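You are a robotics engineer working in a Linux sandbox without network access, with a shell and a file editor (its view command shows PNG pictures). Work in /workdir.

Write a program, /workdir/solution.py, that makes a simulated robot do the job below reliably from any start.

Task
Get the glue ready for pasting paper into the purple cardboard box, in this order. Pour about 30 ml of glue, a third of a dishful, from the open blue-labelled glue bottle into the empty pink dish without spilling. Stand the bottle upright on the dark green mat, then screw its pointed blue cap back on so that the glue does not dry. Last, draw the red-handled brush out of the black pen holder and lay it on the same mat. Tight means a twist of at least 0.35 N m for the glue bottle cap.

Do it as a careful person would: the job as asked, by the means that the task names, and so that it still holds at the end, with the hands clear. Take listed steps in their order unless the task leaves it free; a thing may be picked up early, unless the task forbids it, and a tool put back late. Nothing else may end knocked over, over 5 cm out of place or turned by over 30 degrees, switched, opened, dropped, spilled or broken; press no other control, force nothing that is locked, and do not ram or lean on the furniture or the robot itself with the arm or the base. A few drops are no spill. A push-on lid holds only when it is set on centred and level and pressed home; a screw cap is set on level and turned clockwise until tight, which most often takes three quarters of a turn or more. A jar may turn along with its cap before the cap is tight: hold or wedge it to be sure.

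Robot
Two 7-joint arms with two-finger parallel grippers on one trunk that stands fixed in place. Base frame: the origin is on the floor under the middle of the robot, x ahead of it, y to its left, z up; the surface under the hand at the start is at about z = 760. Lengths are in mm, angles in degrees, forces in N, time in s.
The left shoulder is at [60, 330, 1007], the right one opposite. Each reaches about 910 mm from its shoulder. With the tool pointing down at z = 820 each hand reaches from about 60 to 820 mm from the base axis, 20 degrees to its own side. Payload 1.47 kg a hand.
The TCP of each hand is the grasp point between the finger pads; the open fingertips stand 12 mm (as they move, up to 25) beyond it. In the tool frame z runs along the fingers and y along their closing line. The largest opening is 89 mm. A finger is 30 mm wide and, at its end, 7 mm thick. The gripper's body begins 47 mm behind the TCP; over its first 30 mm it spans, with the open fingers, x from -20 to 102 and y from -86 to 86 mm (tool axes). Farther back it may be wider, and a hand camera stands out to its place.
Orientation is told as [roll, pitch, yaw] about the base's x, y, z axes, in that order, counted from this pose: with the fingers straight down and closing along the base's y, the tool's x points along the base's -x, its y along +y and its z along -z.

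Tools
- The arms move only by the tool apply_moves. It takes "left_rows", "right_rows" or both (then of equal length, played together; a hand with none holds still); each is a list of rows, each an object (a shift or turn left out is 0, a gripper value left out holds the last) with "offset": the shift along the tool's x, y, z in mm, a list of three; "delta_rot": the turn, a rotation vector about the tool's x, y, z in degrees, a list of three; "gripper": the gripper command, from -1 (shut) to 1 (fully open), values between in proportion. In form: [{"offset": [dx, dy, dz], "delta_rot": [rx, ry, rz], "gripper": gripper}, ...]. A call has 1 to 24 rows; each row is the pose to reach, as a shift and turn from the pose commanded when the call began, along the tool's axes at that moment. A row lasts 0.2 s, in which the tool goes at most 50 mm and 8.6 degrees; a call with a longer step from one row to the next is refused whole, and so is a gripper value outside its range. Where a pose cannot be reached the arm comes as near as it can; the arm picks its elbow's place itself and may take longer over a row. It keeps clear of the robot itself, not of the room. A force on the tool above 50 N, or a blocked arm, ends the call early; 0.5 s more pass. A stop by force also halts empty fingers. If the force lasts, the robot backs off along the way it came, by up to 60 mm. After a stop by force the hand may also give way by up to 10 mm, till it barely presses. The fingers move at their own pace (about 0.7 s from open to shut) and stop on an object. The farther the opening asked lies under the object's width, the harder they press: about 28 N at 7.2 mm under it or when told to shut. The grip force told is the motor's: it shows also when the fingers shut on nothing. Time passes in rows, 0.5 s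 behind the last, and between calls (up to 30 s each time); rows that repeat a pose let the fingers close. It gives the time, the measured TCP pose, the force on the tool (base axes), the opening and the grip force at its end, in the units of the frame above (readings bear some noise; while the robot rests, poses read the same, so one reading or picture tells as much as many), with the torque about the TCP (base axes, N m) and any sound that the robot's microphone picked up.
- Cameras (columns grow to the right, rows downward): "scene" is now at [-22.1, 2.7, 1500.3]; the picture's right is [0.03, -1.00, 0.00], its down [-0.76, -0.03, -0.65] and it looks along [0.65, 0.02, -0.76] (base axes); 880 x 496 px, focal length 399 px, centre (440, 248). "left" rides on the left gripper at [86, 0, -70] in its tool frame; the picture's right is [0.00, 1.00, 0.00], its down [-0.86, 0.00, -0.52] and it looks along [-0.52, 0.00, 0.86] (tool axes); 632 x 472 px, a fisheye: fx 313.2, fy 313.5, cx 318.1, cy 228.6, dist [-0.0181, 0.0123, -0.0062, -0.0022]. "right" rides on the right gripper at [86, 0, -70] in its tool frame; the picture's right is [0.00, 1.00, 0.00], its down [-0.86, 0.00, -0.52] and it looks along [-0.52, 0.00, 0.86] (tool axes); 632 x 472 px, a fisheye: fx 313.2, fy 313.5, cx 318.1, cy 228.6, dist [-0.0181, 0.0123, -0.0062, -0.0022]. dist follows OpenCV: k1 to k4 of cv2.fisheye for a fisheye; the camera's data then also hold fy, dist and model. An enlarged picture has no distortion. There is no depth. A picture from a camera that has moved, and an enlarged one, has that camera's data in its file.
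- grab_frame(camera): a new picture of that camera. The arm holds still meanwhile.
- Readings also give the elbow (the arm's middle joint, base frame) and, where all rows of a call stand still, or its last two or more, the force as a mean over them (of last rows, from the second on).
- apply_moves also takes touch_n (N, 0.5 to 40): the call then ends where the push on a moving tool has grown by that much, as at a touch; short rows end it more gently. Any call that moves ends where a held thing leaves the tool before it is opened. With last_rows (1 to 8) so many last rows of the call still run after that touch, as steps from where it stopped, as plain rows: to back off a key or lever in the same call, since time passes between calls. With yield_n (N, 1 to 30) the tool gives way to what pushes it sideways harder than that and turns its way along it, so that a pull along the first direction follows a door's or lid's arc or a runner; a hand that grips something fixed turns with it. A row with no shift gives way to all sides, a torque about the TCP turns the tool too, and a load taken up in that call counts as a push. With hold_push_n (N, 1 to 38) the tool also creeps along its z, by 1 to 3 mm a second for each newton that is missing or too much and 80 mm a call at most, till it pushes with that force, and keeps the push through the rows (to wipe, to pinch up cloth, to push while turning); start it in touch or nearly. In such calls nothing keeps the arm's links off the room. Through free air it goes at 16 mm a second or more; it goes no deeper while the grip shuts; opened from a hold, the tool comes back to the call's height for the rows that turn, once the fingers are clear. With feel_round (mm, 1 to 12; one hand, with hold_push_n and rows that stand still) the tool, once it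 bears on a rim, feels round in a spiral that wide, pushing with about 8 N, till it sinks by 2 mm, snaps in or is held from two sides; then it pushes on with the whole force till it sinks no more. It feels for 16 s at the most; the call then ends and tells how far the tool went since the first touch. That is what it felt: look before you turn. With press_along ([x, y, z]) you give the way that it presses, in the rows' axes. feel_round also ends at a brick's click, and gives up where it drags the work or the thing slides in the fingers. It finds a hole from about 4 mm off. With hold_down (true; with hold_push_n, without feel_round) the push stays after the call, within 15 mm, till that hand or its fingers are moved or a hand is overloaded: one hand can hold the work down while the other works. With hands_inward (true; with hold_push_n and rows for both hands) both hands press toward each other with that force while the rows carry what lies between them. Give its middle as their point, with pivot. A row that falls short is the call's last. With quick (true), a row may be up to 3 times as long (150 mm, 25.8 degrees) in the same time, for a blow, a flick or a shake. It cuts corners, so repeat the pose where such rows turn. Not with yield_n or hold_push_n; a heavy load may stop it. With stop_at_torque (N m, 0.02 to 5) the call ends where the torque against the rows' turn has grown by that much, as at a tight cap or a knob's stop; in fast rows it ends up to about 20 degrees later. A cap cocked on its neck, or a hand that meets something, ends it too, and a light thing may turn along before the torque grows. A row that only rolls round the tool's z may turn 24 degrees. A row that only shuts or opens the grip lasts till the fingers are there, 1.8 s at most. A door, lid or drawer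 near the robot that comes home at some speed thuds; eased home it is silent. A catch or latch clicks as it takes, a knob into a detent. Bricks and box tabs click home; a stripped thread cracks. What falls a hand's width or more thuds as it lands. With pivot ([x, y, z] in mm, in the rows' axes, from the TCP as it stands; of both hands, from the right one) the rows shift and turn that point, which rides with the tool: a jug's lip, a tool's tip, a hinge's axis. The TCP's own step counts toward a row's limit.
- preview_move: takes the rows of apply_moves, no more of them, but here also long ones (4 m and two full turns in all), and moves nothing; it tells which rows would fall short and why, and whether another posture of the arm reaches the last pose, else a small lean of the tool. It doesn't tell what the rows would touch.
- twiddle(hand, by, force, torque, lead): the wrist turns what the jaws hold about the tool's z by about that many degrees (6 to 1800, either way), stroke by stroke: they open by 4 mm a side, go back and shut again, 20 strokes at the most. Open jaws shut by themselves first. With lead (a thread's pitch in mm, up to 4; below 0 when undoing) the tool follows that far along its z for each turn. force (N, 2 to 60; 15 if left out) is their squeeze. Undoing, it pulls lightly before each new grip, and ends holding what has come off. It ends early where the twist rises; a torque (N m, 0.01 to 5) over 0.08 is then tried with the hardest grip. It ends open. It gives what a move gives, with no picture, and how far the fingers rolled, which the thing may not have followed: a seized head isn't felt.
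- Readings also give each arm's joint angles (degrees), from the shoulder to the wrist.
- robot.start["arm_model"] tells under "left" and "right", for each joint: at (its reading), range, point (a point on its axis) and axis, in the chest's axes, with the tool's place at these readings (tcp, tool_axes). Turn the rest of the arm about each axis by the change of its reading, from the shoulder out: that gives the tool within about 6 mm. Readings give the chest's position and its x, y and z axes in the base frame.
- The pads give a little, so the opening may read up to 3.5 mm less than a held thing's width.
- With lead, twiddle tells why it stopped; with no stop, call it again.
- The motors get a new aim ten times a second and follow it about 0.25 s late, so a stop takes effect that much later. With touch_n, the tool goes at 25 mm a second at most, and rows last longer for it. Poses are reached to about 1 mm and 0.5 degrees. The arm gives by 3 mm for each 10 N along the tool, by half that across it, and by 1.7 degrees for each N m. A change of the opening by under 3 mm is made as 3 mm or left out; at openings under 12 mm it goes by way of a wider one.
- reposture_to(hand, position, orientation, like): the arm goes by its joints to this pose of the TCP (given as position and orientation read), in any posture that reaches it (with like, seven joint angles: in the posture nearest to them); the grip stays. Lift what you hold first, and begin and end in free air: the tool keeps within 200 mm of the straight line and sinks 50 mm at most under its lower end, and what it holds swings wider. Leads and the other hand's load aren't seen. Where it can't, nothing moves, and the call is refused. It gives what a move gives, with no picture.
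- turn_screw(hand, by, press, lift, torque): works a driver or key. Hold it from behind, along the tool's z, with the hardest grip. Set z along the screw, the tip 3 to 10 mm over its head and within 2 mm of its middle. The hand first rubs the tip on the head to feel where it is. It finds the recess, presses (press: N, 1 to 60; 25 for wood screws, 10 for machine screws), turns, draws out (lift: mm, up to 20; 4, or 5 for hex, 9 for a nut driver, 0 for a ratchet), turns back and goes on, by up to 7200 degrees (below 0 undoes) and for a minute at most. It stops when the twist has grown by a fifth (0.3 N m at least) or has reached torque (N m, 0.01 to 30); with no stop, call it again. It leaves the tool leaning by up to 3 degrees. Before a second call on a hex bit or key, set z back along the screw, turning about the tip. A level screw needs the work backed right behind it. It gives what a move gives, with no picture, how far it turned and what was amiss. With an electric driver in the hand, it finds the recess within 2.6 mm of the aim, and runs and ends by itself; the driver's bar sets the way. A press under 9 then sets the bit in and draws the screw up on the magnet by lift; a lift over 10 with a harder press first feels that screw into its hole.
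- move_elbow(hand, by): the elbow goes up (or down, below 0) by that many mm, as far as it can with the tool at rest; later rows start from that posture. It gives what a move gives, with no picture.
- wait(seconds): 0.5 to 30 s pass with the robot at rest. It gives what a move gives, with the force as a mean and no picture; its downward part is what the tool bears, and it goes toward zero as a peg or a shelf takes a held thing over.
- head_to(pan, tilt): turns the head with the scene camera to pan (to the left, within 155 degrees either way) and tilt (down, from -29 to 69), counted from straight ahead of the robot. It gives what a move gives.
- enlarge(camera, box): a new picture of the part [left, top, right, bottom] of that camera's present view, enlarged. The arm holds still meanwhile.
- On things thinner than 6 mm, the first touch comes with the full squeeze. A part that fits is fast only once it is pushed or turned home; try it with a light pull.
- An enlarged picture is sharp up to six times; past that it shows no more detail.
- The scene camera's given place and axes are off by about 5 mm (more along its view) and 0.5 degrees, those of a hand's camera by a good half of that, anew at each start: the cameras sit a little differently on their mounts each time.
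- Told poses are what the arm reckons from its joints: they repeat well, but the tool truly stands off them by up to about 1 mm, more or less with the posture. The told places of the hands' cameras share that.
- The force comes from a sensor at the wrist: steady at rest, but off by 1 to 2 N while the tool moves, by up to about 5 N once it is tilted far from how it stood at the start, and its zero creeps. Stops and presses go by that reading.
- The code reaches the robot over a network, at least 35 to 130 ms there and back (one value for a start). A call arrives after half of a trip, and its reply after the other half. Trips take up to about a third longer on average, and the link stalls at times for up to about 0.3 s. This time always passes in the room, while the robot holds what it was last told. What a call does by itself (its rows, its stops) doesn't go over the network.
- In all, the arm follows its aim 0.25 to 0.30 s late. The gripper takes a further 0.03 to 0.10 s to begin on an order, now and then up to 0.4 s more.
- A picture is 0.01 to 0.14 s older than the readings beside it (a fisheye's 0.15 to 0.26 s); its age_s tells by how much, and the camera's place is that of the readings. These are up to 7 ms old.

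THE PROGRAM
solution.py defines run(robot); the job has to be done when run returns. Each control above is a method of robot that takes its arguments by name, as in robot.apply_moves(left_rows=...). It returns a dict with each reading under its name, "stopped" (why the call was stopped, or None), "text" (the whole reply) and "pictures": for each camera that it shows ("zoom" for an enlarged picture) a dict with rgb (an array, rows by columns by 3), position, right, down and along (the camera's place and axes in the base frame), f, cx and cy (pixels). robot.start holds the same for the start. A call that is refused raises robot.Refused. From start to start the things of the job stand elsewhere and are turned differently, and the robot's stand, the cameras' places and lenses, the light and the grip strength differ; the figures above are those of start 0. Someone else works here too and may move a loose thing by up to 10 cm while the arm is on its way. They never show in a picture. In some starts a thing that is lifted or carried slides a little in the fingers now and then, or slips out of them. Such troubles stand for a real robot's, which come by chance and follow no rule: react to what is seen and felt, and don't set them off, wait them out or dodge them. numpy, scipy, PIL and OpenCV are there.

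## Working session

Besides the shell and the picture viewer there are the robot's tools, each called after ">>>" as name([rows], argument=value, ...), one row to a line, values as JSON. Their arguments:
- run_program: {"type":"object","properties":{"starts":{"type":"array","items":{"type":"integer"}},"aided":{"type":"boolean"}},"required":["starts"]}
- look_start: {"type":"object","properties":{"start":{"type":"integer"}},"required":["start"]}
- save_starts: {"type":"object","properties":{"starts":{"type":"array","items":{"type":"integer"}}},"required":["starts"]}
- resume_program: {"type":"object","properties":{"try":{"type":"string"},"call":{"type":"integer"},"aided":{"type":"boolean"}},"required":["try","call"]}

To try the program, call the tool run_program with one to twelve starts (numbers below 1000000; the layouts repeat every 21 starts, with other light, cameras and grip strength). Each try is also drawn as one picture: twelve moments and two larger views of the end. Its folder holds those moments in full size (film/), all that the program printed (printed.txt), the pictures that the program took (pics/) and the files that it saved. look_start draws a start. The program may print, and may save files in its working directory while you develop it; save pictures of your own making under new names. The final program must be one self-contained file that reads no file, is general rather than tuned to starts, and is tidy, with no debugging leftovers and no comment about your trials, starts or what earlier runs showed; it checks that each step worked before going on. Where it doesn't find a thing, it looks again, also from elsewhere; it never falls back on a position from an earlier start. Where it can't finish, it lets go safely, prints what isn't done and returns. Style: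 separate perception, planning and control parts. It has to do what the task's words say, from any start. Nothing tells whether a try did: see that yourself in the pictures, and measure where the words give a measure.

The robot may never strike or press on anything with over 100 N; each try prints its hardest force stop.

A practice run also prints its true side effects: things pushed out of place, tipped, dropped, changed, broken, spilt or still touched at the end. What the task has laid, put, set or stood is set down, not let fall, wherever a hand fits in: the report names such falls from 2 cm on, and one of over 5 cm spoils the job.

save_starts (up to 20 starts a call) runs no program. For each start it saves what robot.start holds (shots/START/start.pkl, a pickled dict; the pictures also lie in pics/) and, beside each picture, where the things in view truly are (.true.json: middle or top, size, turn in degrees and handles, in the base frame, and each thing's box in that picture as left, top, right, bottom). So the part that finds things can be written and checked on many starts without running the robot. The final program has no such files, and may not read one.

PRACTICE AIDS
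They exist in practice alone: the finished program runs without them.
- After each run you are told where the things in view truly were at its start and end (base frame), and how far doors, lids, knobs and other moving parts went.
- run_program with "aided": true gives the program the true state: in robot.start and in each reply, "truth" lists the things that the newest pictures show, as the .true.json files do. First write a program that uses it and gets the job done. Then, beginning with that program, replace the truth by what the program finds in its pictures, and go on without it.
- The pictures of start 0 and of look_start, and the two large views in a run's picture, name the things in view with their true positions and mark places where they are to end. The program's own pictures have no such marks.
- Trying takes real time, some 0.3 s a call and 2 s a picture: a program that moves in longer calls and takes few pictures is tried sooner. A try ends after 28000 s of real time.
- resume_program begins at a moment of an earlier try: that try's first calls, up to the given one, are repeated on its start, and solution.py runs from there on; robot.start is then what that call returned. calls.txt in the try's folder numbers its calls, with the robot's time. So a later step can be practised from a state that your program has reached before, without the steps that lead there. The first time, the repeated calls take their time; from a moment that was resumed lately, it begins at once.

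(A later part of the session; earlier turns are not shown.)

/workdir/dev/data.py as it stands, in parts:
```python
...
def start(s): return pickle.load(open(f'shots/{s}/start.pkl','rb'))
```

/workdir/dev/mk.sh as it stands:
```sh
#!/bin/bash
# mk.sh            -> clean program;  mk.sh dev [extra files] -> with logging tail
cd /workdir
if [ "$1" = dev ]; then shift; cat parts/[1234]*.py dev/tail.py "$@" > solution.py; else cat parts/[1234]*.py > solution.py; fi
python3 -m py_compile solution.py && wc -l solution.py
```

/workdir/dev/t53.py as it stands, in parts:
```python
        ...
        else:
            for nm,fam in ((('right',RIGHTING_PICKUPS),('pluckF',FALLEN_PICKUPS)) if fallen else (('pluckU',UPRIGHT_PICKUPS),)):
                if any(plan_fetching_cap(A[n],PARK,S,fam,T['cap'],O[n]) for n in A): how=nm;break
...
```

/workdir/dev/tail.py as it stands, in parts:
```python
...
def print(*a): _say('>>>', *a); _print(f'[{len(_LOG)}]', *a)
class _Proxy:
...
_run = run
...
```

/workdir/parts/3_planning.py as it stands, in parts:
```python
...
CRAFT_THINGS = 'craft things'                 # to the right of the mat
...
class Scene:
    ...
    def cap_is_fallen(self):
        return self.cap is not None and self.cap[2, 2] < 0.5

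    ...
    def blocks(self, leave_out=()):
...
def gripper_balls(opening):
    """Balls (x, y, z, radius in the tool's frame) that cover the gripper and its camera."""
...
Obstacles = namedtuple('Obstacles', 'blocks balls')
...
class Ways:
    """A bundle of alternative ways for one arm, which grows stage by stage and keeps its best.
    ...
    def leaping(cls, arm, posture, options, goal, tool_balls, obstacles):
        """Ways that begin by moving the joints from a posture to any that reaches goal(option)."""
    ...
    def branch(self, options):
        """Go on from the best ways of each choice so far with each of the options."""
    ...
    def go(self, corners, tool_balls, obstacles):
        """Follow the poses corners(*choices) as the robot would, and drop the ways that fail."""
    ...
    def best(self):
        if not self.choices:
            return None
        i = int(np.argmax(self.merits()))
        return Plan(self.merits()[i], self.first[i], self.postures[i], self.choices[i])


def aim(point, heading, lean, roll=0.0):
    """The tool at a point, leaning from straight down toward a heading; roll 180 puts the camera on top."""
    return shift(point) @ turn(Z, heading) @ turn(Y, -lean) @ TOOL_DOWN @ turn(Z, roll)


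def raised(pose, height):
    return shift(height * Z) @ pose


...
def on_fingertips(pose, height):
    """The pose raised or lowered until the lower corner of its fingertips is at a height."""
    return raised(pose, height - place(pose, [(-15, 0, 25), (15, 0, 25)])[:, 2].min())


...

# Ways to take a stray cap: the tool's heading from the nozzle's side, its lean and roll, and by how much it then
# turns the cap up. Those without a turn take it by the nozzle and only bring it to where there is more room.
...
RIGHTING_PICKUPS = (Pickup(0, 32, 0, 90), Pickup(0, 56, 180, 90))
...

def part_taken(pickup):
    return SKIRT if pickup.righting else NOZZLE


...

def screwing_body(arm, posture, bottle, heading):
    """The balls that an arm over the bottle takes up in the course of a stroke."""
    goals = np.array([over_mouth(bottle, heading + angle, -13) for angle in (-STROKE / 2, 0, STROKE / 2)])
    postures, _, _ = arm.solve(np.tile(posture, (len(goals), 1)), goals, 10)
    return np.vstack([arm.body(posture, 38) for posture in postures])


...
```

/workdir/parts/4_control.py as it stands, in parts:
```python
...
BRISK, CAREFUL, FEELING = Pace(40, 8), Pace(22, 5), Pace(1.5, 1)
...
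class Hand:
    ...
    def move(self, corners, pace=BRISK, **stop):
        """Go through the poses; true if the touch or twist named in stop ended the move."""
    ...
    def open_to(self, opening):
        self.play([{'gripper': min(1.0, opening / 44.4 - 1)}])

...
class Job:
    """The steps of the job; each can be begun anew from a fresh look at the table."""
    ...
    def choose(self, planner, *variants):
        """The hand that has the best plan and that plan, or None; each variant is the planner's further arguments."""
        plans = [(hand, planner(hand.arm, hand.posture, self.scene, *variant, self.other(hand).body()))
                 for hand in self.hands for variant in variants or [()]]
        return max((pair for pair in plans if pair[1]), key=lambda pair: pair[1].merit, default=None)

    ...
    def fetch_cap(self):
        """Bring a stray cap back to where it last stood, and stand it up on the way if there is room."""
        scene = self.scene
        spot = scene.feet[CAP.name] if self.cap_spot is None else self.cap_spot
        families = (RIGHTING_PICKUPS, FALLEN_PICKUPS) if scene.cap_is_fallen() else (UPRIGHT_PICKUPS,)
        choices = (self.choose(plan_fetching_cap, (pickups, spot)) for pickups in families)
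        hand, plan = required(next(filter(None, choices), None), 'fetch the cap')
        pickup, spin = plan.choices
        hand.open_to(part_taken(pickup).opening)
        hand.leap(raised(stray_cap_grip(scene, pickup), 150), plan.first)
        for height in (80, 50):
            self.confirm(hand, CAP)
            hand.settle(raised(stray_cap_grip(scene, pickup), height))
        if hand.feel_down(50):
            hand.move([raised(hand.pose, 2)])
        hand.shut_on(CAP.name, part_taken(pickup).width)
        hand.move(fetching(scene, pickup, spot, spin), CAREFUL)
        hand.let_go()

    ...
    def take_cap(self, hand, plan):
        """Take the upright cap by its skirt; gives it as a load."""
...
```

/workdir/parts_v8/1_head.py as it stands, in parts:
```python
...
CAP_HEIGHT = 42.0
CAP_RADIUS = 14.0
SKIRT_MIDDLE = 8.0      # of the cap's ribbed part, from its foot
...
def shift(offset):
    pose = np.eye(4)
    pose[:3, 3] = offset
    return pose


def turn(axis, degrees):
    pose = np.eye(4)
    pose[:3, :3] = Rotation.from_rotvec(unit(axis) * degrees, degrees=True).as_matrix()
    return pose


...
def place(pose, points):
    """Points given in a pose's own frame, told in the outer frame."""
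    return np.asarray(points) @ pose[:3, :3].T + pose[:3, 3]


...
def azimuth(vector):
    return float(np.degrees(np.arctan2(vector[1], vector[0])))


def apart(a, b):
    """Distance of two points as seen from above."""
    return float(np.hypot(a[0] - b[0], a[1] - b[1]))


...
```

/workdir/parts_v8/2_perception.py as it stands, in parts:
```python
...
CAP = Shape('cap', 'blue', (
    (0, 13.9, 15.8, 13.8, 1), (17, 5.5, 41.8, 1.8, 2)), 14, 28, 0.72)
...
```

```bash
cd /workdir && python3 - <<'E'
p='parts/3_planning.py';s=open(p).read()
old=s[s.index("# Ways to take a stray cap:"):s.index("def screwing_body(")]
new='''# Where a stray cap is taken: how far from its foot, how wide it is there, the opening and how deep in the fingers.
CapPart = namedtuple('CapPart', 'height width opening depth')
SKIRT, NOZZLE = CapPart(SKIRT_MIDDLE, 2 * CAP_RADIUS - 1, 48, 14), CapPart(CAP_HEIGHT - 2, 6.5, 22, 20)

# Ways to take it, in groups from the best to the last resort: the tool's heading from the nozzle's side, its lean
# and roll, and by how much it then turns the cap up. Those without a turn only bring it to where there is more room.
Pickup = namedtuple('Pickup', 'part heading lean roll righting')
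FALLEN_PICKUPS = ([Pickup(SKIRT, 0, 32, 0, 90), Pickup(SKIRT, 0, 56, 180, 90)],
                  [Pickup(SKIRT, 0, lean, roll, 0) for lean in (-45, -20, 0, 20, 45) for roll in (0, 180)],
                  [Pickup(NOZZLE, 0, 0, roll, 0) for roll in (0, 180)])
UPRIGHT_PICKUPS = ([Pickup(NOZZLE, heading, lean, 180, 0) for heading in range(-180, 180, 30) for lean in (15, 50)],)


def stray_cap_grip(scene, pickup):
    point, heading = place(scene.cap, pickup.part.height * Z), azimuth(-scene.cap[:3, 2]) + pickup.heading
    grip = aim(point, heading, pickup.lean, pickup.roll) @ shift(-pickup.part.depth * Z)
    return on_fingertips(grip, scene.feet[CAP.name][2] + (2.5 if scene.cap_is_fallen() else 19.5))


def fetching(scene, pickup, spot, spin):
    """Poses that lift the stray cap, turn it toward upright and bring it to a spot."""
    grip, skirt = stray_cap_grip(scene, pickup), place(scene.cap, SKIRT_MIDDLE * Z)
    lift = 55 if pickup.part is SKIRT else 95

    def on_the_way(part, height):
        turned = turn(Z, part * spin) @ turn(np.cross(scene.cap[:3, 2], Z) + 1e-6 * X, part * pickup.righting)
        return on_fingertips(shift(skirt + part * (spot - skirt)) @ turned @ shift(-skirt) @ grip, spot[2] + height)

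    return [raised(grip, lift), on_the_way(0.5, lift + 5), on_the_way(1, 70), on_the_way(1, 32)]


def plan_fetching_cap(arm, posture, scene, pickups, spot, others):
    """A plan to take a cap that has fallen over or is hemmed in, and set it down on a spot.

    Fingers that go for the nozzle are slim enough to feel their way down between the craft things.
    """
    balls, around = gripper_balls(pickups[0].part.opening), Obstacles(scene.blocks([CAP.name]), others)
    bulky = balls if pickups[0].part is SKIRT else balls[balls[:, 2] < -50]
    ways = Ways.leaping(arm, posture, pickups, lambda pickup: raised(stray_cap_grip(scene, pickup), 150), balls, around)
    ways.go(lambda pickup: [raised(stray_cap_grip(scene, pickup), 5)], balls,
            Obstacles(scene.blocks([CAP.name, CRAFT_THINGS]), others))
    ways.go(lambda pickup: [raised(stray_cap_grip(scene, pickup), height) for height in (5, 55)], bulky, around)
    ways.branch(range(-210, 211, 30))
    return ways.go(lambda pickup, spin: fetching(scene, pickup, spot, spin), balls, around).best()


'''
s=s.replace(old,new);open(p,'w').write(s)
p='parts/4_control.py';s=open(p).read()
s=s.replace('''        families = (RIGHTING_PICKUPS, FALLEN_PICKUPS) if scene.cap_is_fallen() else (UPRIGHT_PICKUPS,)
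        choices = (self.choose(plan_fetching_cap, (pickups, spot)) for pickups in families)
''','''        groups = FALLEN_PICKUPS if scene.cap_is_fallen() else UPRIGHT_PICKUPS
        choices = (self.choose(plan_fetching_cap, (pickups, spot)) for pickups in groups)
''').replace('part_taken(pickup)','pickup.part');open(p,'w').write(s)
p='dev/t53.py';s=open(p).read()
s=s.replace("((('right',RIGHTING_PICKUPS),('pluckF',FALLEN_PICKUPS)) if fallen else (('pluckU',UPRIGHT_PICKUPS),))","(zip(('right','skirtF','pluckF'),FALLEN_PICKUPS) if fallen else zip(('pluckU',),UPRIGHT_PICKUPS))");open(p,'w').write(s)
E
(python3 dev/t53.py 1 0 2 5 12 > /tmp/a.txt 2>&1 &) ; time python3 dev/t53.py 2 7 10 13 18 > /tmp/b.txt 2>&1; sleep 10; cat /tmp/a.txt /tmp/b.txt | awk '{print $NF}' | sort | uniq -c; grep -h -E "None|pluck|skirt" /tmp/a.txt /tmp/b.txt
```

```text
     15 None
     31 direct
      6 pluckF
      7 pluckU
     45 right
      8 skirtF
0 mat xy 39 116 fallen 161 db 55 None
0 mat xy 58 43 fallen 103 db 127 skirtF
0 mat xy 182 -42 up db 250 pluckU
0 mat xy 105 98 fallen -14 db 91 None
0 mat xy -259 101 fallen 135 db 315 skirtF
2 mat xy 8 -21 fallen -27 db 195 pluckF
2 mat xy 47 236 fallen 15 db 66 None
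2 mat xy 94 130 fallen -44 db 60 None
2 mat xy 33 109 up db 63 pluckU
2 mat xy -14 -11 fallen -4 db 192 pluckF
5 mat xy -18 -45 fallen -35 db 226 pluckF
5 mat xy -35 -106 fallen 169 db 288 pluckF
5 mat xy 67 268 fallen 145 db 100 skirtF
5 mat xy 221 137 up db 175 None
5 mat xy -17 -61 up db 240 pluckU
5 mat xy 8 22 fallen -89 db 154 skirtF
12 mat xy 2 167 up db 47 pluckU
12 mat xy 74 123 fallen 117 db 53 None
12 mat xy 21 -44 up db 216 pluckU
12 mat xy 33 67 fallen 41 db 105 skirtF
7 mat xy 33 35 fallen -39 db 136 skirtF
7 mat xy 260 -24 fallen -141 db 287 None
7 mat xy 225 66 up db 204 None
7 mat xy 75 83 up db 91 pluckU
10 mat xy -57 -29 fallen -142 db 226 pluckF
13 mat xy 96 -50 fallen -148 db 225 None
13 mat xy 78 95 fallen -86 db 80 None
13 mat xy -72 -71 fallen -124 db 270 skirtF
13 mat xy 97 166 up db 48 None
13 mat xy 153 166 fallen 170 db 104 None
13 mat xy 123 123 up db 88 pluckU
18 mat xy 63 214 up db 46 None
18 mat xy -160 -180 fallen -96 db 408 skirtF
18 mat xy 205 205 up db 160 None
18 mat xy -34 -91 fallen -172 db 274 pluckF
18 mat xy 79 -180 fallen -154 db 351 None
real	0m51.405s
user	0m50.422s
sys	0m0.104s
```

```bash
cd /workdir && cat dev/brushonly.py; echo ------; cat dev/brushonce.py; echo -----; sed -n 100,130p runs/035_start252/calls.txt; ls shots | tr '\n' ' '
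```

```text
_N = [0]
def _sd(self):
    self.survey(); self.spot_brush()
    if self.brush_laid: _N[0] += 1; self.brush_laid = False
    return 4 if _N[0] >= 2 else 3
Job.steps_done = _sd
ROUNDS = 6
------

def _sd(self):
    self.survey(); self.spot_brush()
    return 4 if self.brush_laid and self.scene.brush_in_place() else 3
Job.steps_done = _sd
ROUNDS = 4
-----
100 171.2 s grab_frame
101 172.2 s enlarge
102 172.7 s enlarge
103 173.0 s enlarge
104 176.4 s apply_moves
105 181.0 s reposture_to
106 182.0 s wait
107 182.1 s grab_frame
108 182.4 s enlarge
109 183.9 s apply_moves
110 185.0 s wait
111 185.0 s grab_frame
112 185.3 s enlarge
113 186.4 s apply_moves
114 187.4 s apply_moves
115 188.2 s apply_moves
116 189.4 s apply_moves
117 190.5 s wait
118 190.6 s grab_frame
119 190.7 s enlarge
120 196.1 s apply_moves
121 196.9 s apply_moves
122 197.9 s apply_moves
123 199.9 s apply_moves
124 204.2 s reposture_to
125 205.3 s head_to
126 206.4 s wait
127 206.4 s grab_frame
128 207.6 s enlarge
129 208.0 s enlarge
130 208.2 s enlarge
0 1 10 11 12 13 14 15 16 17 18 19 2 20 3 4 5 6 7 8 9 
```

```bash
cd /workdir && cat > dev/straycap.py <<'E'

_SPOTS=[(26,-53,0),(-15,-60,70),(10,-15,70),(70,-40,0),(-30,-105,70),(35,95,0),(75,80,70),(-10,170,0),(20,60,70),(-25,-30,70),(0,-45,0),(-50,-80,70)]
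_init=Job.__init__
def _i(s,r):
    _init(s,r);s.poured=30.0
    k=int(abs(r.start['right_position'][0])*10)%len(_SPOTS);s.todo=[_SPOTS[(k+5*i)%len(_SPOTS)] for i in range(4)]
Job.__init__=_i
_put=Job.put_cap_on
class _Again(Exception): pass
def _p2(s,hand,plan):
    if s.cap_spot is not None and apart(s.scene.feet[CAP.name],s.cap_spot)>60:
        print('direct plan; fetching anyway');s.fetch_cap();raise _Again
    if not s.todo: raise SystemExit
    x,y,tip=s.todo.pop(0);cap=s.take_cap(hand,plan);goal=place(s.scene.mat,(x,y,0))
    hd=azimuth(goal-hand.arm.points[0])
    up=shift(goal+110*Z)@turn(Z,hd)@np.linalg.inv(cap.hold)
    down=shift(goal+(45 if tip else 22 if y>0 else 40)*Z)@turn(Z,hd)@turn(Y,-tip*.6)@np.linalg.inv(cap.hold)
    hand.move([raised(hand.pose,110),up,down],CAREFUL);hand.open_to(40);hand.move([raised(hand.pose,150)],CAREFUL)
    print('PLACED',x,y,tip);raise _Again
Job.put_cap_on=_p2
_sc=Job.screw_cap
def _s2(s):
    try: _sc(s)
    except _Again: pass
Job.screw_cap=_s2
ROUNDS=22
def run(robot):
    try: _run(_Proxy(robot))
    except SystemExit: print('ALL PLACEMENTS RECOVERED')
    except Exception: print(traceback.format_exc())
    open('dev.txt', 'w').write('\n'.join(_OUT) + '\n')
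E
dev/mk.sh dev dev/straycap.py
```

```text
1893 solution.py
```

>>> run_program(starts=[54,55,56,57], aided=true)

```text
start 54: the program ran to its end; ended at 462 s after 283 calls; force stops 0; side effects: none; picture: runs/037_start54/film.png
truly, at the start (base frame, mm): glue bottle middle [526.0, 16.0, 834.0], turned -123.0 degrees; mixing dish middle [369.0, 24.0, 777.0], turned 144.0 degrees; craft mat middle [829.0, 87.0, 764.0], turned -90.0 degrees; glue brush middle [866.0, -306.0, 851.0], turned 0.0 degrees; glue bottle cap middle [430.0, -230.0, 781.0], turned -90.0 degrees; stirring stick middle [540.0, 160.0, 761.0], turned -93.0 degrees; bow middle [539.0, -212.0, 765.0], turned -95.0 degrees; alcohol bottle cap middle [560.0, -390.0, 863.0], turned -100.0 degrees; burnisher middle [605.0, 153.0, 764.0], turned -86.0 degrees; alcohol bottle middle [560.0, -390.0, 814.0], turned -100.0 degrees; lime paint cap middle [654.0, -277.0, 806.0], turned 140.0 degrees; white paint cap middle [682.0, -279.0, 824.0], turned 130.0 degrees; foam strip middle [664.0, 137.0, 761.0], turned 84.0 degrees; pen middle [609.0, -314.0, 763.0], turned 164.0 degrees
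truly, at the end (base frame, mm): glue bottle middle [717.0, 34.0, 839.0], turned -93.0 degrees; mixing dish middle [369.0, 24.0, 777.0], turned 144.0 degrees; craft mat middle [829.0, 87.0, 764.0], turned -90.0 degrees; glue brush middle [866.0, -306.0, 851.0], turned 0.0 degrees; cardboard scrap middle [320.0, -550.0, 762.0], turned -65.0 degrees; alcohol bottle cap middle [560.0, -390.0, 863.0], turned -100.0 degrees; alcohol bottle middle [560.0, -390.0, 814.0], turned -100.0 degrees; glue bottle cap middle [432.0, -236.0, 781.0], turned 61.0 degrees
[80] PLACED 35 95 0
[131] Trouble: the left hand fell short of its goal
[187] Trouble: the left hand fell short of its goal
[247] PLACED 20 60 70
[283] ALL PLACEMENTS RECOVERED

start 55: the program ran to its end; ended at 857 s after 656 calls; force stops 0; side effects: glue bottle tipped; spilled 43 ml or g; something was spilt; picture: runs/037_start55/film.png
truly, at the start (base frame, mm): glue bottle middle [587.0, 4.0, 834.0], turned 155.0 degrees; mixing dish middle [327.0, -116.0, 777.0], turned -169.0 degrees; craft mat middle [829.0, 136.0, 764.0], turned -90.0 degrees; glue brush middle [866.0, -257.0, 851.0], turned 0.0 degrees; alcohol bottle cap middle [560.0, -340.0, 863.0], turned -100.0 degrees; glue bottle cap middle [430.0, -180.0, 781.0], turned -90.0 degrees; stirring stick middle [540.0, 210.0, 761.0], turned -93.0 degrees; alcohol bottle middle [560.0, -340.0, 814.0], turned -100.0 degrees; bow middle [539.0, -162.0, 765.0], turned -95.0 degrees; burnisher middle [605.0, 203.0, 764.0], turned -86.0 degrees; lime paint cap middle [654.0, -227.0, 806.0], turned 140.0 degrees; white paint cap middle [682.0, -229.0, 824.0], turned 130.0 degrees; pen middle [609.0, -264.0, 763.0], turned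 164.0 degrees; paint bottle middle [654.0, -227.0, 784.0], turned 140.0 degrees; foam strip middle [664.0, 187.0, 761.0], turned 84.0 degrees; paint bottle middle [682.0, -229.0, 793.0], turned 130.0 degrees
truly, at the end (base frame, mm): glue bottle middle [641.0, 154.0, 787.0], turned -119.0 degrees; mixing dish middle [327.0, -116.0, 777.0], turned -169.0 degrees; craft mat middle [829.0, 136.0, 764.0], turned -90.0 degrees; glue brush middle [866.0, -257.0, 851.0], turned 0.0 degrees; cardboard scrap middle [320.0, -500.0, 762.0], turned -65.0 degrees; alcohol bottle cap middle [560.0, -340.0, 863.0], turned -100.0 degrees; alcohol bottle middle [560.0, -340.0, 814.0], turned -100.0 degrees
[32] Trouble: stopped in row 3 (left hand): the held thing left the tool; the commanded pose is now the measured one
[60] Trouble: the bottle has slid down in the fingers
[130] Trouble: the left hand fell short of its goal
[193] PLACED 20 60 70
[249] PLACED -15 -60 70
[334] PLACED 75 80 70
[363] Trouble: cannot find the glue bottle
[392] Trouble: cannot find the glue bottle
[421] Trouble: cannot find the glue bottle
[450] Trouble: cannot find the glue bottle
[479] Trouble: cannot find the glue bottle
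[508] Trouble: cannot find the glue bottle
[537] Trouble: cannot find the glue bottle
[566] Trouble: cannot find the glue bottle
[595] Trouble: cannot find the glue bottle
[624] Trouble: cannot find the glue bottle
[654] Trouble: cannot find the glue bottle
[656] Not done: screw the cap on; lay the brush on the mat

start 56: the program ran to its end; ended at 722 s after 683 calls; force stops 0; side effects: glue bottle tipped; spilled 45 ml or g; something was spilt; picture: runs/037_start56/film.png
truly, at the start (base frame, mm): glue bottle middle [287.0, -83.0, 834.0], turned 6.0 degrees; mixing dish middle [321.0, 267.0, 777.0], turned 13.0 degrees; craft mat middle [779.0, 136.0, 764.0], turned -90.0 degrees; glue brush middle [816.0, -257.0, 851.0], turned 0.0 degrees; alcohol bottle cap middle [510.0, -340.0, 863.0], turned -100.0 degrees; stirring stick middle [490.0, 210.0, 761.0], turned -93.0 degrees; burnisher middle [555.0, 203.0, 764.0], turned -86.0 degrees; glue bottle cap middle [380.0, -180.0, 781.0], turned -90.0 degrees; alcohol bottle middle [510.0, -340.0, 814.0], turned -100.0 degrees; foam strip middle [614.0, 187.0, 761.0], turned 84.0 degrees; bow middle [489.0, -162.0, 765.0], turned -95.0 degrees; lime paint cap middle [604.0, -227.0, 806.0], turned 140.0 degrees; white paint cap middle [632.0, -229.0, 824.0], turned 130.0 degrees; pen middle [559.0, -264.0, 763.0], turned 164.0 degrees; paint bottle middle [604.0, -227.0, 784.0], turned 140.0 degrees; paint bottle middle [632.0, -229.0, 793.0], turned 130.0 degrees
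truly, at the end (base frame, mm): glue bottle middle [610.0, 168.0, 788.0], turned 27.0 degrees; mixing dish middle [321.0, 267.0, 777.0], turned 13.0 degrees; craft mat middle [779.0, 136.0, 764.0], turned -90.0 degrees; glue brush middle [816.0, -257.0, 851.0], turned 0.0 degrees; alcohol bottle cap middle [510.0, -340.0, 863.0], turned -100.0 degrees; cardboard scrap middle [270.0, -500.0, 762.0], turned -65.0 degrees; alcohol bottle middle [510.0, -340.0, 814.0], turned -100.0 degrees; lid panel middle [544.0, 500.0, 762.0], turned -90.0 degrees
[76] Trouble: stopped in row 7 (left hand): the held thing left the tool; the commanded pose is now the measured one
[135] PLACED 75 80 70
[164] Trouble: cannot find the glue bottle
[195] Trouble: cannot find the glue bottle
[225] Trouble: cannot find the glue bottle
[255] Trouble: cannot find the glue bottle
[285] Trouble: cannot find the glue bottle
[316] Trouble: cannot find the glue bottle
[347] Trouble: cannot find the glue bottle
[377] Trouble: cannot find the glue bottle
[408] Trouble: cannot find the glue bottle
[438] Trouble: cannot find the glue bottle
[468] Trouble: cannot find the glue bottle
[498] Trouble: cannot find the glue bottle
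[529] Trouble: cannot find the glue bottle
[559] Trouble: cannot find the glue bottle
[589] Trouble: cannot find the glue bottle
[619] Trouble: cannot find the glue bottle
[650] Trouble: cannot find the glue bottle
[681] Trouble: cannot find the glue bottle
[683] Not done: screw the cap on; lay the brush on the mat

start 57: the program ran to its end; ended at 773 s after 780 calls; force stops 0; side effects: glue bottle tipped; spilled 44 ml or g; something was spilt; picture: runs/037_start57/film.png
truly, at the start (base frame, mm): glue bottle middle [398.0, -35.0, 834.0], turned 103.0 degrees; mixing dish middle [358.0, 275.0, 777.0], turned 55.0 degrees; craft mat middle [779.0, 136.0, 764.0], turned -90.0 degrees; glue brush middle [816.0, -257.0, 851.0], turned 0.0 degrees; alcohol bottle cap middle [510.0, -340.0, 863.0], turned -100.0 degrees; glue bottle cap middle [380.0, -180.0, 781.0], turned -90.0 degrees; bow middle [489.0, -162.0, 765.0], turned -95.0 degrees; lime paint cap middle [604.0, -227.0, 806.0], turned 140.0 degrees; alcohol bottle middle [510.0, -340.0, 814.0], turned -100.0 degrees; white paint cap middle [632.0, -229.0, 824.0], turned 130.0 degrees; paint bottle middle [604.0, -227.0, 784.0], turned 140.0 degrees; pen middle [559.0, -264.0, 763.0], turned 164.0 degrees; paint bottle middle [632.0, -229.0, 793.0], turned 130.0 degrees; cardboard offcut middle [649.0, -159.0, 761.0], turned -90.0 degrees; rolled paper middle [672.0, -160.0, 781.0], its own corners [[756.0, -118.0, 793.0], [755.0, -173.0, 790.0], [595.0, -213.0, 787.0], [601.0, -174.0, 801.0]], 26% lying open; stirring stick middle [490.0, 210.0, 761.0], turned -93.0 degrees
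truly, at the end (base frame, mm): glue bottle middle [602.0, 168.0, 787.0], turned -138.0 degrees; mixing dish middle [358.0, 275.0, 777.0], turned 55.0 degrees; craft mat middle [779.0, 136.0, 764.0], turned -90.0 degrees; glue brush middle [816.0, -257.0, 851.0], turned 0.0 degrees; alcohol bottle cap middle [510.0, -340.0, 863.0], turned -100.0 degrees; cardboard scrap middle [270.0, -500.0, 762.0], turned -65.0 degrees; alcohol bottle middle [510.0, -340.0, 814.0], turned -100.0 degrees; lid panel middle [544.0, 500.0, 762.0], turned -90.0 degrees
[79] PLACED 75 80 70
[112] Trouble: cannot find the glue bottle
[147] Trouble: cannot find the glue bottle
[182] Trouble: cannot find the glue bottle
[217] Trouble: cannot find the glue bottle
[253] Trouble: cannot find the glue bottle
[288] Trouble: cannot find the glue bottle
[323] Trouble: cannot find the glue bottle
[358] Trouble: cannot find the glue bottle
[392] Trouble: cannot find the glue bottle
[427] Trouble: cannot find the glue bottle
[462] Trouble: cannot find the glue bottle
[497] Trouble: cannot find the glue bottle
[533] Trouble: cannot find the glue bottle
[569] Trouble: cannot find the glue bottle
[604] Trouble: cannot find the glue bottle
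[639] Trouble: cannot find the glue bottle
[674] Trouble: cannot find the glue bottle
[708] Trouble: cannot find the glue bottle
[743] Trouble: cannot find the glue bottle
[778] Trouble: cannot find the glue bottle
[780] Not done: screw the cap on; lay the brush on the mat
```

```bash
cd /workdir && for s in 54 55 56; do echo == $s; grep -v -E "glue bottle|dish|mount_offset|fit_held|steps_done" runs/037_start$s/dev.txt | cut -c1-200 | head -70; done
```

```text
== 54
[18] find scene cap [ 424.  -237.9  760. ]  true ([430.0, -230.0, 781.0], 0) 
[18] choose plan_bottle: left merit 0.79 (-90, -60) [  22.    6.  -24.  121.   71.   78. -126.] 
[35] take_bottle weight 1.20 (27s)
[37] required the mat: merit 0.90 (-60,) [  28.   21.  -14.  120.   88.   65. -136.] 
[40] find_mat_corner [8.3 3.9 0. ] mat [ 660.4 -141.1] 
[45] feel_down True [717.8  34.9 838. ] F [-2.7 -0.7  3.2] 
[54] find scene cap [ 424.  -237.9  760. ]  true ([430.0, -230.0, 781.0], 0) 
[54] correct [1.3 8.6 0. ] 
[60] find scene cap [ 425.3 -229.3  760. ]  true ([430.0, -230.0, 781.0], 0) 
[60] choose plan_cap: left merit 0.25 (-45, -14) [52. 27.  7. 82. -8. 57. 17.] 
[65] find left cap [ 429.4 -231.7  760. ]  true ([430.0, -230.0, 781.0], 0) 
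[69] find left cap [ 429.7 -231.1  760. ]  true ([430.0, -230.0, 781.0], 0) 
[73] shut_on cap 27.1 [ 426.5 -227.3  788.9] F [-1.  -0.2  0.7] ([430.0, -230.0, 781.0], 0) 
[80] >>> PLACED 35 95 0
[88] find scene cap [692.3 -38.9 765. ]  true ([695.0, -37.0, 786.0], 0) 
[88] choose plan_fetching_cap: left merit 0.82 (Pickup(part=CapPart(height=40.0, width=6.5, opening=22, depth=20), heading=-150, lean=50, roll=180, righting=0), -30) [ 47.  43.  -6.  70. -51.  62.  96
[93] find left cap [695.8 -36.8 765. ]  true ([695.0, -37.0, 786.0], 0) 
[97] find left cap [695.6 -37.  765. ]  true ([695.0, -37.0, 786.0], 0) 
[100] feel_down False [682.4 -44.1 811.7] F [-1.7 -0.4 -2.7] 
[101] shut_on cap 8.5 [682.4 -44.1 811.8] F [-1.9 -0.5 -2.6] ([695.0, -37.0, 786.0], 0) 
[104] feel_down True [ 414.4 -231.2  807. ] F [-2.1 -0.8 -0.5] 
[114] find scene cap [ 424.3 -229.9  760. ]  true ([429.0, -231.0, 781.0], 0) 
[114] choose plan_cap: left merit 0.25 (-45, -14) [52. 27.  8. 82. -8. 57. 17.] 
[119] find left cap [ 428.6 -232.2  760. ]  true ([429.0, -231.0, 781.0], 0) 
[123] find left cap [ 428.6 -231.5  760. ]  true ([429.0, -231.0, 781.0], 0) 
[127] shut_on cap 27.6 [ 424.5 -227.9  789.3] F [-1.   0.   0.7] ([428.0, -231.0, 781.0], 0) 
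[131] >>> Trouble: the left hand fell short of its goal
[136] feel_down True [ 648.  -177.3  790.9] F [-1.2  0.2  1. ] (28s)
[146] find scene cap [ 649.6 -182.   760. ]  true ([652.0, -180.0, 783.0], 0) 
[146] choose plan_fetching_cap: right merit 0.85 (Pickup(part=CapPart(height=40.0, width=6.5, opening=22, depth=20), heading=-60, lean=15, roll=180, righting=0), 30) [146. -69. -88.  69. -56.  97. -80
[151] find right cap [ 651.2 -180.2  760. ]  true ([652.0, -180.0, 783.0], 0) 
[155] find right cap [ 651.1 -180.8  760. ]  true ([652.0, -180.0, 783.0], 0) 
[158] feel_down False [ 653.6 -185.5  808. ] F [-0.4 -0.3  0. ] 
[159] shut_on cap 9.7 [ 653.6 -185.6  807.9] F [-0.4 -0.2  0.1] ([651.0, -181.0, 783.0], 1) 
[161] feel_down True [ 433.1 -234.8  806.3] F [-0.4 -0.3  0.4] 
[171] find scene cap [ 423.6 -231.3  760. ]  true ([428.0, -232.0, 781.0], 0) 
[171] choose plan_cap: left merit 0.25 (-45, -14) [52. 27.  8. 82. -8. 57. 17.] 
[176] find left cap [ 427.8 -233.8  760. ]  true ([428.0, -232.0, 781.0], 0) 
[180] find left cap [ 427.6 -233.1  760. ]  true ([428.0, -232.0, 781.0], 0) 
[183] shut_on cap 27.1 [ 424.1 -230.1  790. ] F [-0.5  0.1  0.9] ([428.0, -233.0, 781.0], 0) 
[187] >>> Trouble: the left hand fell short of its goal
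[192] feel_down True [ 639.6 -185.8  791.8] F [-1.1  0.1  1.1] (35s)
[202] find scene cap [ 640.5 -190.4  760. ]  true ([643.0, -188.0, 783.0], 0) 
[202] choose plan_fetching_cap: right merit 0.85 (Pickup(part=CapPart(height=40.0, width=6.5, opening=22, depth=20), heading=-60, lean=15, roll=180, righting=0), 30) [143. -69. -86.  73. -56.  97. -79
[207] find right cap [ 642.6 -189.   760. ]  true ([643.0, -188.0, 783.0], 0) 
[212] find right cap [ 642.4 -189.3  760. ]  true ([643.0, -188.0, 783.0], 0) 
[215] feel_down False [ 645.7 -193.4  807.7] F [-0.2 -0.5  0. ] 
[216] shut_on cap 9.7 [ 645.7 -193.4  807.7] F [-0.3 -0.4  0. ] ([642.0, -189.0, 783.0], 0) 
[218] feel_down True [ 432.1 -235.7  808.2] F [-0.2 -0.4  0.4] 
[228] find scene cap [ 421.8 -232.3  760. ]  true ([426.0, -233.0, 781.0], 0) 
[228] choose plan_cap: left merit 0.25 (-45, -14) [53. 27.  8. 82. -8. 57. 18.] 
[233] find left cap [ 425.8 -234.7  760. ]  true ([426.0, -233.0, 781.0], 0) 
[237] find left cap [ 426.2 -233.8  760. ]  true ([426.0, -233.0, 781.0], 0) 
[240] shut_on cap 27.6 [ 422.7 -230.4  789.4] F [-0.8  0.2  0.7] ([426.0, -233.0, 781.0], 0) 
[247] >>> PLACED 20 60 70
[255] find scene cap [619.2 -97.6 779.5] FALLEN az 129 true ([612.0, -80.0, 771.0], 115) 
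[255] choose plan_fetching_cap: right merit 0.76 (Pickup(part=CapPart(height=8.0, width=27.0, opening=48, depth=14), heading=0, lean=32, roll=0, righting=90), 30) [ 20.  26.  18.  93. -43.  68. -74.] 
[260] find right cap [623.3 -97.5 779.5] FALLEN az 129 true ([611.0, -82.0, 771.0], 115) 
[265] find right cap [623.5 -97.2 779.5] FALLEN az 130 true ([611.0, -82.0, 771.0], 115) 
[268] feel_down False [614.9 -86.4 792.1] F [ 0.2 -0.3  0. ] 
[269] shut_on cap 27.1 [614.9 -86.3 792.2] F [ 0.1 -0.4  0.3] ([611.0, -82.0, 771.0], 115) 
[273] feel_down True [ 439.7 -238.6  785.8] F [-0.3 -0.8  0.3] 
[283] find scene cap [ 427.5 -234.9  760. ]  true ([432.0, -236.0, 781.0], 0) 
[283] choose plan_cap: left merit 0.25 (-45, -14) [52. 28.  8. 80. -8. 58. 17.] 
[283] >>> ALL PLACEMENTS RECOVERED
== 55
[18] find scene cap [ 427.9 -179.4  760. ]  true ([430.0, -180.0, 781.0], 0) 
[18] choose plan_bottle: left merit 0.80 (45, 45) [ 79.  40. -23.  76. -47.  89. 115.] 
[32] STOP stopped in row 3 (left hand): the held thing left the tool; the commanded pose is now the measured one
[32] >>> Trouble: stopped in row 3 (left hand): the held thing left the tool; the commanded pose is now the measured one
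[34] feel_down True [585.9   4.3 892.7] F [-0.2 -0.9  2.2] 
[43] find scene cap [ 427.9 -179.4  760. ]  true ([430.0, -180.0, 781.0], 0) 
[43] choose plan_bottle: left merit 0.80 (45, 45) [ 79.  40. -23.  76. -48.  89. 115.] 
[60] >>> Trouble: the bottle has slid down in the fingers
[62] feel_down True [586.1   6.2 875.6] F [-0.4 -1.1  0.7] 
[71] find scene cap [ 428.  -179.5  760. ]  true ([430.0, -180.0, 781.0], 0) 
[71] choose plan_bottle: left merit 0.80 (45, 45) [ 80.  39. -25.  78. -47.  87. 115.] 
[88] take_bottle weight 1.70 (30s)
[90] required the mat: merit 0.94 (45,) [ 70.  43. -27.  91. -52.  67. 123.] 
[93] find_mat_corner [-2.2 -6.1  0. ] mat [668.9 -76.3] 
[98] feel_down True [714.3  85.1 838.4] F [-0.6 -1.2  0.6] 
[107] find scene cap [ 427.8 -179.4  760. ]  true ([430.0, -180.0, 781.0], 0) 
[107] correct [-2.2 -0.7  0. ] 
[113] find scene cap [ 425.8 -180.1  760. ]  true ([430.0, -180.0, 781.0], 0) 
[113] choose plan_cap: left merit 0.48 (-30, -10) [ 52.  19.   5.  92. -10.  55.  32.] 
[118] find left cap [ 430.  -177.9  760. ]  true ([430.0, -180.0, 781.0], 0) 
[122] find left cap [ 430.1 -178.8  760. ]  true ([430.0, -180.0, 781.0], 0) 
[126] shut_on cap 27.5 [ 425.5 -176.4  789.3] F [-0.9 -0.6  0.3] ([430.0, -179.0, 781.0], 0) 
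[130] >>> Trouble: the left hand fell short of its goal
[135] feel_down True [ 691.7 -121.1  791. ] F [-0.3 -0.2  0.9] (34s)
[145] find scene cap [ 695.4 -124.   760. ]  true ([697.0, -124.0, 783.0], 0) 
[145] choose plan_fetching_cap: right merit 0.81 (Pickup(part=CapPart(height=40.0, width=6.5, opening=22, depth=20), heading=-120, lean=15, roll=180, righting=0), 30) [ 24.  32. -13.  79.  20.  61. -5
[150] find right cap [ 696.8 -125.   760. ]  true ([697.0, -124.0, 783.0], 0) 
[155] find right cap [ 696.7 -124.8  760. ]  true ([697.0, -124.0, 783.0], 0) 
[159] feel_down False [ 694.1 -128.6  807.7] F [-0.1 -0.2  0.1] 
[160] shut_on cap 9.5 [ 694.1 -128.6  807.7] F [ 0.  -0.1  0.1] ([697.0, -125.0, 783.0], 1) 
[163] feel_down True [ 430.6 -184.1  806. ] F [ 0.2 -0.2  0. ] 
[173] find scene cap [ 426.8 -179.1  760. ]  true ([431.0, -179.0, 781.0], 0) 
[173] choose plan_cap: left merit 0.48 (-30, -10) [ 52.  19.   5.  93. -10.  55.  32.] 
[178] find left cap [ 431.  -176.7  760. ]  true ([431.0, -179.0, 781.0], 0) 
[182] find left cap [ 430.9 -177.8  760. ]  true ([431.0, -179.0, 781.0], 0) 
[186] shut_on cap 27.2 [ 427.  -175.4  789.4] F [-0.5 -0.2  0.6] ([432.0, -178.0, 781.0], 0) 
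[193] >>> PLACED 20 60 70
[201] find scene cap [ 543.  -118.9  779.5] FALLEN az 126 true ([536.0, -104.0, 771.0], 115) 
[201] choose plan_fetching_cap: right merit 0.77 (Pickup(part=CapPart(height=8.0, width=27.0, opening=48, depth=14), heading=0, lean=32, roll=0, righting=90), -30) [ 28.  12.  11. 110. -38.  65. -69.]
[206] find right cap [ 546.4 -119.5  779.5] FALLEN az 126 true ([536.0, -104.0, 771.0], 115) 
[210] find right cap [ 546.2 -119.1  779.5] FALLEN az 126 true ([536.0, -104.0, 771.0], 115) 
[214] feel_down False [ 537.5 -106.9  791.1] F [ 0.1 -0.3 -0.1] 
[215] shut_on cap 27.2 [ 537.3 -106.5  790.2] F [ 0.2 -0.3  0.2] ([536.0, -104.0, 771.0], 115) 
[219] feel_down True [ 433.3 -194.4  785.8] F [ 0.5 -0.7 -0.2] 
[229] find scene cap [ 429.2 -192.1  760. ]  true ([433.0, -192.0, 781.0], 0) 
[229] choose plan_cap: left merit 0.48 (-30, -10) [ 53.  22.   5.  89. -10.  56.  32.] 
[234] find left cap [ 433.  -189.5  760. ]  true ([433.0, -192.0, 781.0], 0) 
[238] find left cap [ 433.3 -190.7  760. ]  true ([433.0, -192.0, 781.0], 0) 
[242] shut_on cap 27.5 [ 429.8 -188.6  789.1] F [-0.5 -0.4  0.4] ([434.0, -191.0, 781.0], 0) 
[249] >>> PLACED -15 -60 70
[257] find scene cap [ 630.3 -125.4  774. ] FALLEN az 146 true ([615.0, -114.0, 776.0], 90) 
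[257] choose plan_fetching_cap: right merit 0.16 (Pickup(part=CapPart(height=8.0, width=27.0, opening=48, depth=14), heading=0, lean=32, roll=0, righting=90), -60) [ 57.  19. -31. 108. -27.  44. -99.]
[262] find right cap [ 632.4 -126.2  774. ] FALLEN az 146 true ([615.0, -114.0, 776.0], 90) 
[267] find right cap [ 632.6 -126.4  774. ] FALLEN az 146 true ([615.0, -114.0, 776.0], 90) 
[271] feel_down False [ 620.2 -117.8  792.3] F [ 0.2 -0.4 -0.2] 
[272] shut_on cap 27.2 [ 620.1 -117.8  792.2] F [ 0.1 -0.5 -0.2] ([615.0, -114.0, 776.0], 90) 
[276] feel_down True [ 432.1 -209.5  785.8] F [ 0.7 -0.4 -0.3] 
[286] find scene cap [ 419.4 -167.5  779.5] FALLEN az 110 true ([417.0, -150.0, 771.0], 115) 
[286] choose plan_fetching_cap: right merit 0.63 (Pickup(part=CapPart(height=8.0, width=27.0, opening=48, depth=14), heading=0, lean=32, roll=0, righting=90), -30) [  8.  -5.  34. 128. -29.  71. -55.]
[291] find right cap [ 423.2 -167.2  779.5] FALLEN az 111 true ([417.0, -150.0, 771.0], 115) 
[296] find right cap [ 423.9 -167.5  779.5] FALLEN az 111 true ([417.0, -150.0, 771.0], 115) 
[299] feel_down False [ 418.6 -153.6  792.2] F [ 0.3 -0.2 -0.4] 
[300] shut_on cap 27.2 [ 418.5 -153.6  792.2] F [ 0.3 -0.2 -0.3] ([417.0, -150.0, 771.0], 115) 
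[304] feel_down True [ 431.6 -206.1  785.7] F [ 0.3 -0.6 -0.5] 
[314] find scene cap [ 432.9 -203.5  760. ]  true ([437.0, -203.0, 781.0], 0) 
[314] choose plan_cap: left merit 0.48 (-30, -10) [ 54.  24.   4.  86. -10.  57.  32.] 
[319] find left cap [ 437.3 -201.2  760. ]  true ([437.0, -203.0, 781.0], 0) 
[323] find left cap [ 437.3 -202.1  760. ]  true ([437.0, -203.0, 781.0], 0) 
[327] shut_on cap 27.5 [ 433.6 -199.7  790.4] F [-1.  -0.7  0.2] ([438.0, -202.0, 781.0], 0) 
[334] >>> PLACED 75 80 70
== 56
[18] find scene cap [ 377.8 -181.2  760. ]  true ([380.0, -180.0, 781.0], 0) 
[18] choose plan_bottle: left merit 0.73 (-120, -45) [112. -63. -80. 137.   4.  50. -86.] 
[35] take_bottle weight 1.60 (27s)
[37] required the mat: merit 0.85 (-45,) [137. -66. -98. 143.  -1.  21. -90.] 
[40] find_mat_corner [ 0.2 -6.   0. ] mat [617.  -79.5] 
[45] feel_down True [664.6  86.3 838.9] F [-0.6  0.9  0.5] 
[54] find scene cap [ 377.8 -181.2  760. ]  true ([380.0, -180.0, 781.0], 0) 
[54] correct [ 1.6 -2.9  0. ] 
[60] find scene cap [ 379.4 -184.1  760. ]  true ([380.0, -180.0, 781.0], 0) 
[60] choose plan_cap: left merit 0.71 (-30, -12) [68. 14. -8. 99. -7. 54. 34.] 
[65] find left cap [ 379.3 -180.8  760. ]  true ([380.0, -180.0, 781.0], 0) 
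[69] find left cap [ 378.7 -180.6  760. ]  true ([380.0, -180.0, 781.0], 0) 
[72] shut_on cap 27.6 [ 374.5 -178.2  790.2] F [-0.1  0.7  0.2] ([379.0, -181.0, 781.0], 0) 
[76] STOP stopped in row 7 (left hand): the held thing left the tool; the commanded pose is now the measured one
[76] >>> Trouble: stopped in row 7 (left hand): the held thing left the tool; the commanded pose is now the measured one
[87] find scene cap [ 293.4 -195.6  779.5] FALLEN az 162 true ([277.0, -186.0, 771.0], 115) 
[87] choose plan_fetching_cap: left merit 0.78 (Pickup(part=CapPart(height=8.0, width=27.0, opening=48, depth=14), heading=0, lean=32, roll=0, righting=90), 60) [ 57.  10.  18. 116. -45.  44. -93.] 
[92] find left cap [ 295.  -191.7  779.5] FALLEN az 164 true ([277.0, -186.0, 771.0], 115) 
[97] find left cap [ 295.1 -192.2  779.5] FALLEN az 162 true ([277.0, -186.0, 771.0], 115) 
[101] feel_down False [ 282.1 -187.2  791.3] F [-0.4  0.9 -0.4] 
[102] shut_on cap 27.6 [ 282.1 -187.1  791.3] F [-0.3  0.8 -0.4] ([277.0, -185.0, 772.0], 115) 
[106] feel_down True [ 390.4 -169.3  786.4] F [1.1 0.1 1.9] 
[116] find scene cap [ 391.3 -176.9  760. ]  true ([392.0, -173.0, 781.0], 0) 
[116] choose plan_cap: left merit 0.71 (-30, -12) [ 68.  15. -10.  98.  -6.  54.  32.] 
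[121] find left cap [ 391.2 -173.7  760. ]  true ([392.0, -173.0, 781.0], 0) 
[125] find left cap [ 390.6 -173.2  760. ]  true ([392.0, -173.0, 781.0], 0) 
[128] shut_on cap 27.2 [ 386.3 -171.1  789.7] F [0.1 0.8 0. ] ([391.0, -174.0, 781.0], 0) 
[135] >>> PLACED 75 80 70
[143] find scene cap [684.   14.7 784.5] FALLEN az 153 true ([666.0, 27.0, 776.0], 115) 
[173] find scene cap [683.9  15.1 784.5] FALLEN az 153 true ([666.0, 27.0, 776.0], 115) 
[204] find scene cap [684.1  14.9 784.5] FALLEN az 153 true ([666.0, 27.0, 776.0], 115) 
[234] find scene cap [683.9  14.8 784.5] FALLEN az 153 true ([666.0, 27.0, 776.0], 115) 
[264] find scene cap [683.9  15.1 784.5] FALLEN az 153 true ([666.0, 27.0, 776.0], 115) 
[294] find scene cap [683.9  14.8 784.5] FALLEN az 153 true ([666.0, 27.0, 776.0], 115) 
[325] find scene cap [683.7  15.1 784.5] FALLEN az 153 true ([666.0, 27.0, 776.0], 115) 
[356] find scene cap [683.3  15.2 784.5] FALLEN az 153 true ([666.0, 27.0, 776.0], 115) 
[386] find scene cap [683.6  14.9 784.5] FALLEN az 153 true ([666.0, 27.0, 776.0], 115) 
[417] find scene cap [683.7  15.2 784.5] FALLEN az 153 true ([666.0, 27.0, 776.0], 115) 
[447] find scene cap [683.7  15.2 784.5] FALLEN az 153 true ([666.0, 27.0, 776.0], 115) 
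[477] find scene cap [683.8  14.9 784.5] FALLEN az 153 true ([666.0, 27.0, 776.0], 115) 
[507] find scene cap [684.1  15.  784.5] FALLEN az 153 true ([666.0, 27.0, 776.0], 115) 
[538] find scene cap [683.7  15.  784.5] FALLEN az 153 true ([666.0, 27.0, 776.0], 115) 
[568] find scene cap [683.9  14.8 784.5] FALLEN az 153 true ([666.0, 27.0, 776.0], 115) 
[598] find scene cap [683.7  15.2 784.5] FALLEN az 153 true ([666.0, 27.0, 776.0], 115) 
[628] find scene cap [683.7  15.1 784.5] FALLEN az 153 true ([666.0, 27.0, 776.0], 115) 
[659] find scene cap [683.7  14.8 784.5] FALLEN az 153 true ([666.0, 27.0, 776.0], 115) 
[683] >>> Not done: screw the cap on; lay the brush on the mat
```

View /workdir/runs/037_start54/film.png

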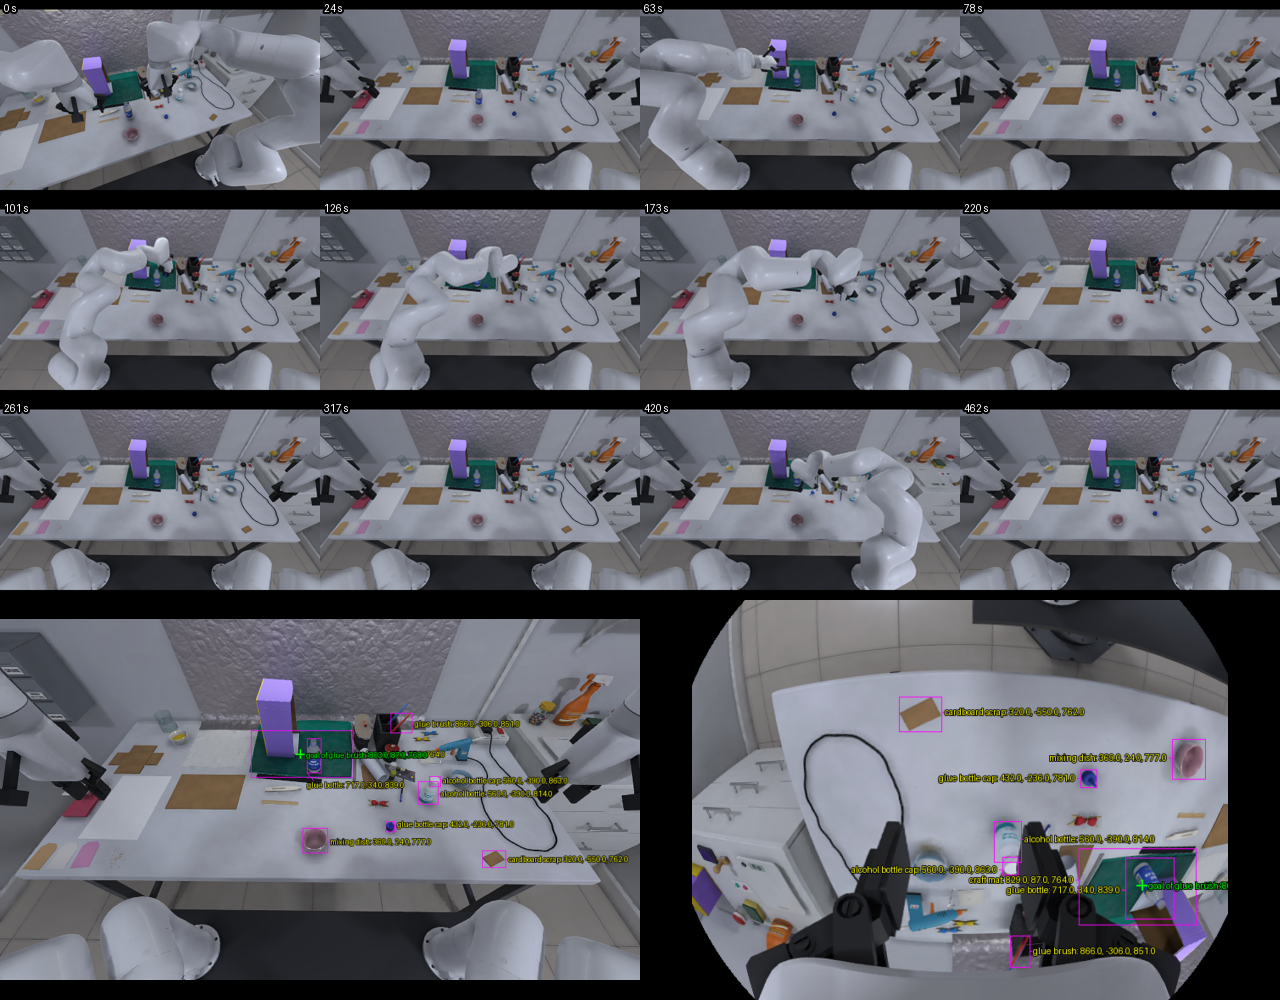

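```bash
cd /workdir && sed -i 's/CapPart(CAP_HEIGHT - 2, 6.5, 22, 20)/CapPart(CAP_HEIGHT - 2, 8, 22, 20)/' parts/3_planning.py && python3 - <<'E'
p='dev/straycap.py';s=open(p).read()
s=s.replace(s.split('\n')[1],"_SPOTS=[(-15,-60,70),(10,-15,70),(-30,-75,70),(0,20,70),(-25,-30,70),(-20,60,70),(-50,-80,70)]")
s=s.replace("(k+5*i)%len(_SPOTS)] for i in range(4)","(k+3*i)%len(_SPOTS)] for i in range(3)")
s=s.replace("hd=azimuth(goal-hand.arm.points[0])","hd=azimuth(goal-hand.arm.points[0])").replace("goal+110*Z","goal+80*Z").replace("raised(hand.pose,110),up","raised(hand.pose,80),up").replace("raised(hand.pose,150)]","shift([-60,0,90])@hand.pose]")
s+='''
_ALL=FALLEN_PICKUPS;_CNT=[0]
_fc=Job.fetch_cap
def _f2(s):
    global FALLEN_PICKUPS
    if apart(s.scene.feet[CAP.name],s.cap_spot)>90:
        _CNT[0]+=1;FALLEN_PICKUPS=(_ALL[2],_ALL[1],_ALL[0]) if _CNT[0]%2 else (_ALL[1],_ALL[2],_ALL[0])
    else: FALLEN_PICKUPS=_ALL
    _fc(s)
Job.fetch_cap=_f2
'''
open(p,'w').write(s)
E
dev/mk.sh dev dev/straycap.py
```

```text
1903 solution.py
```

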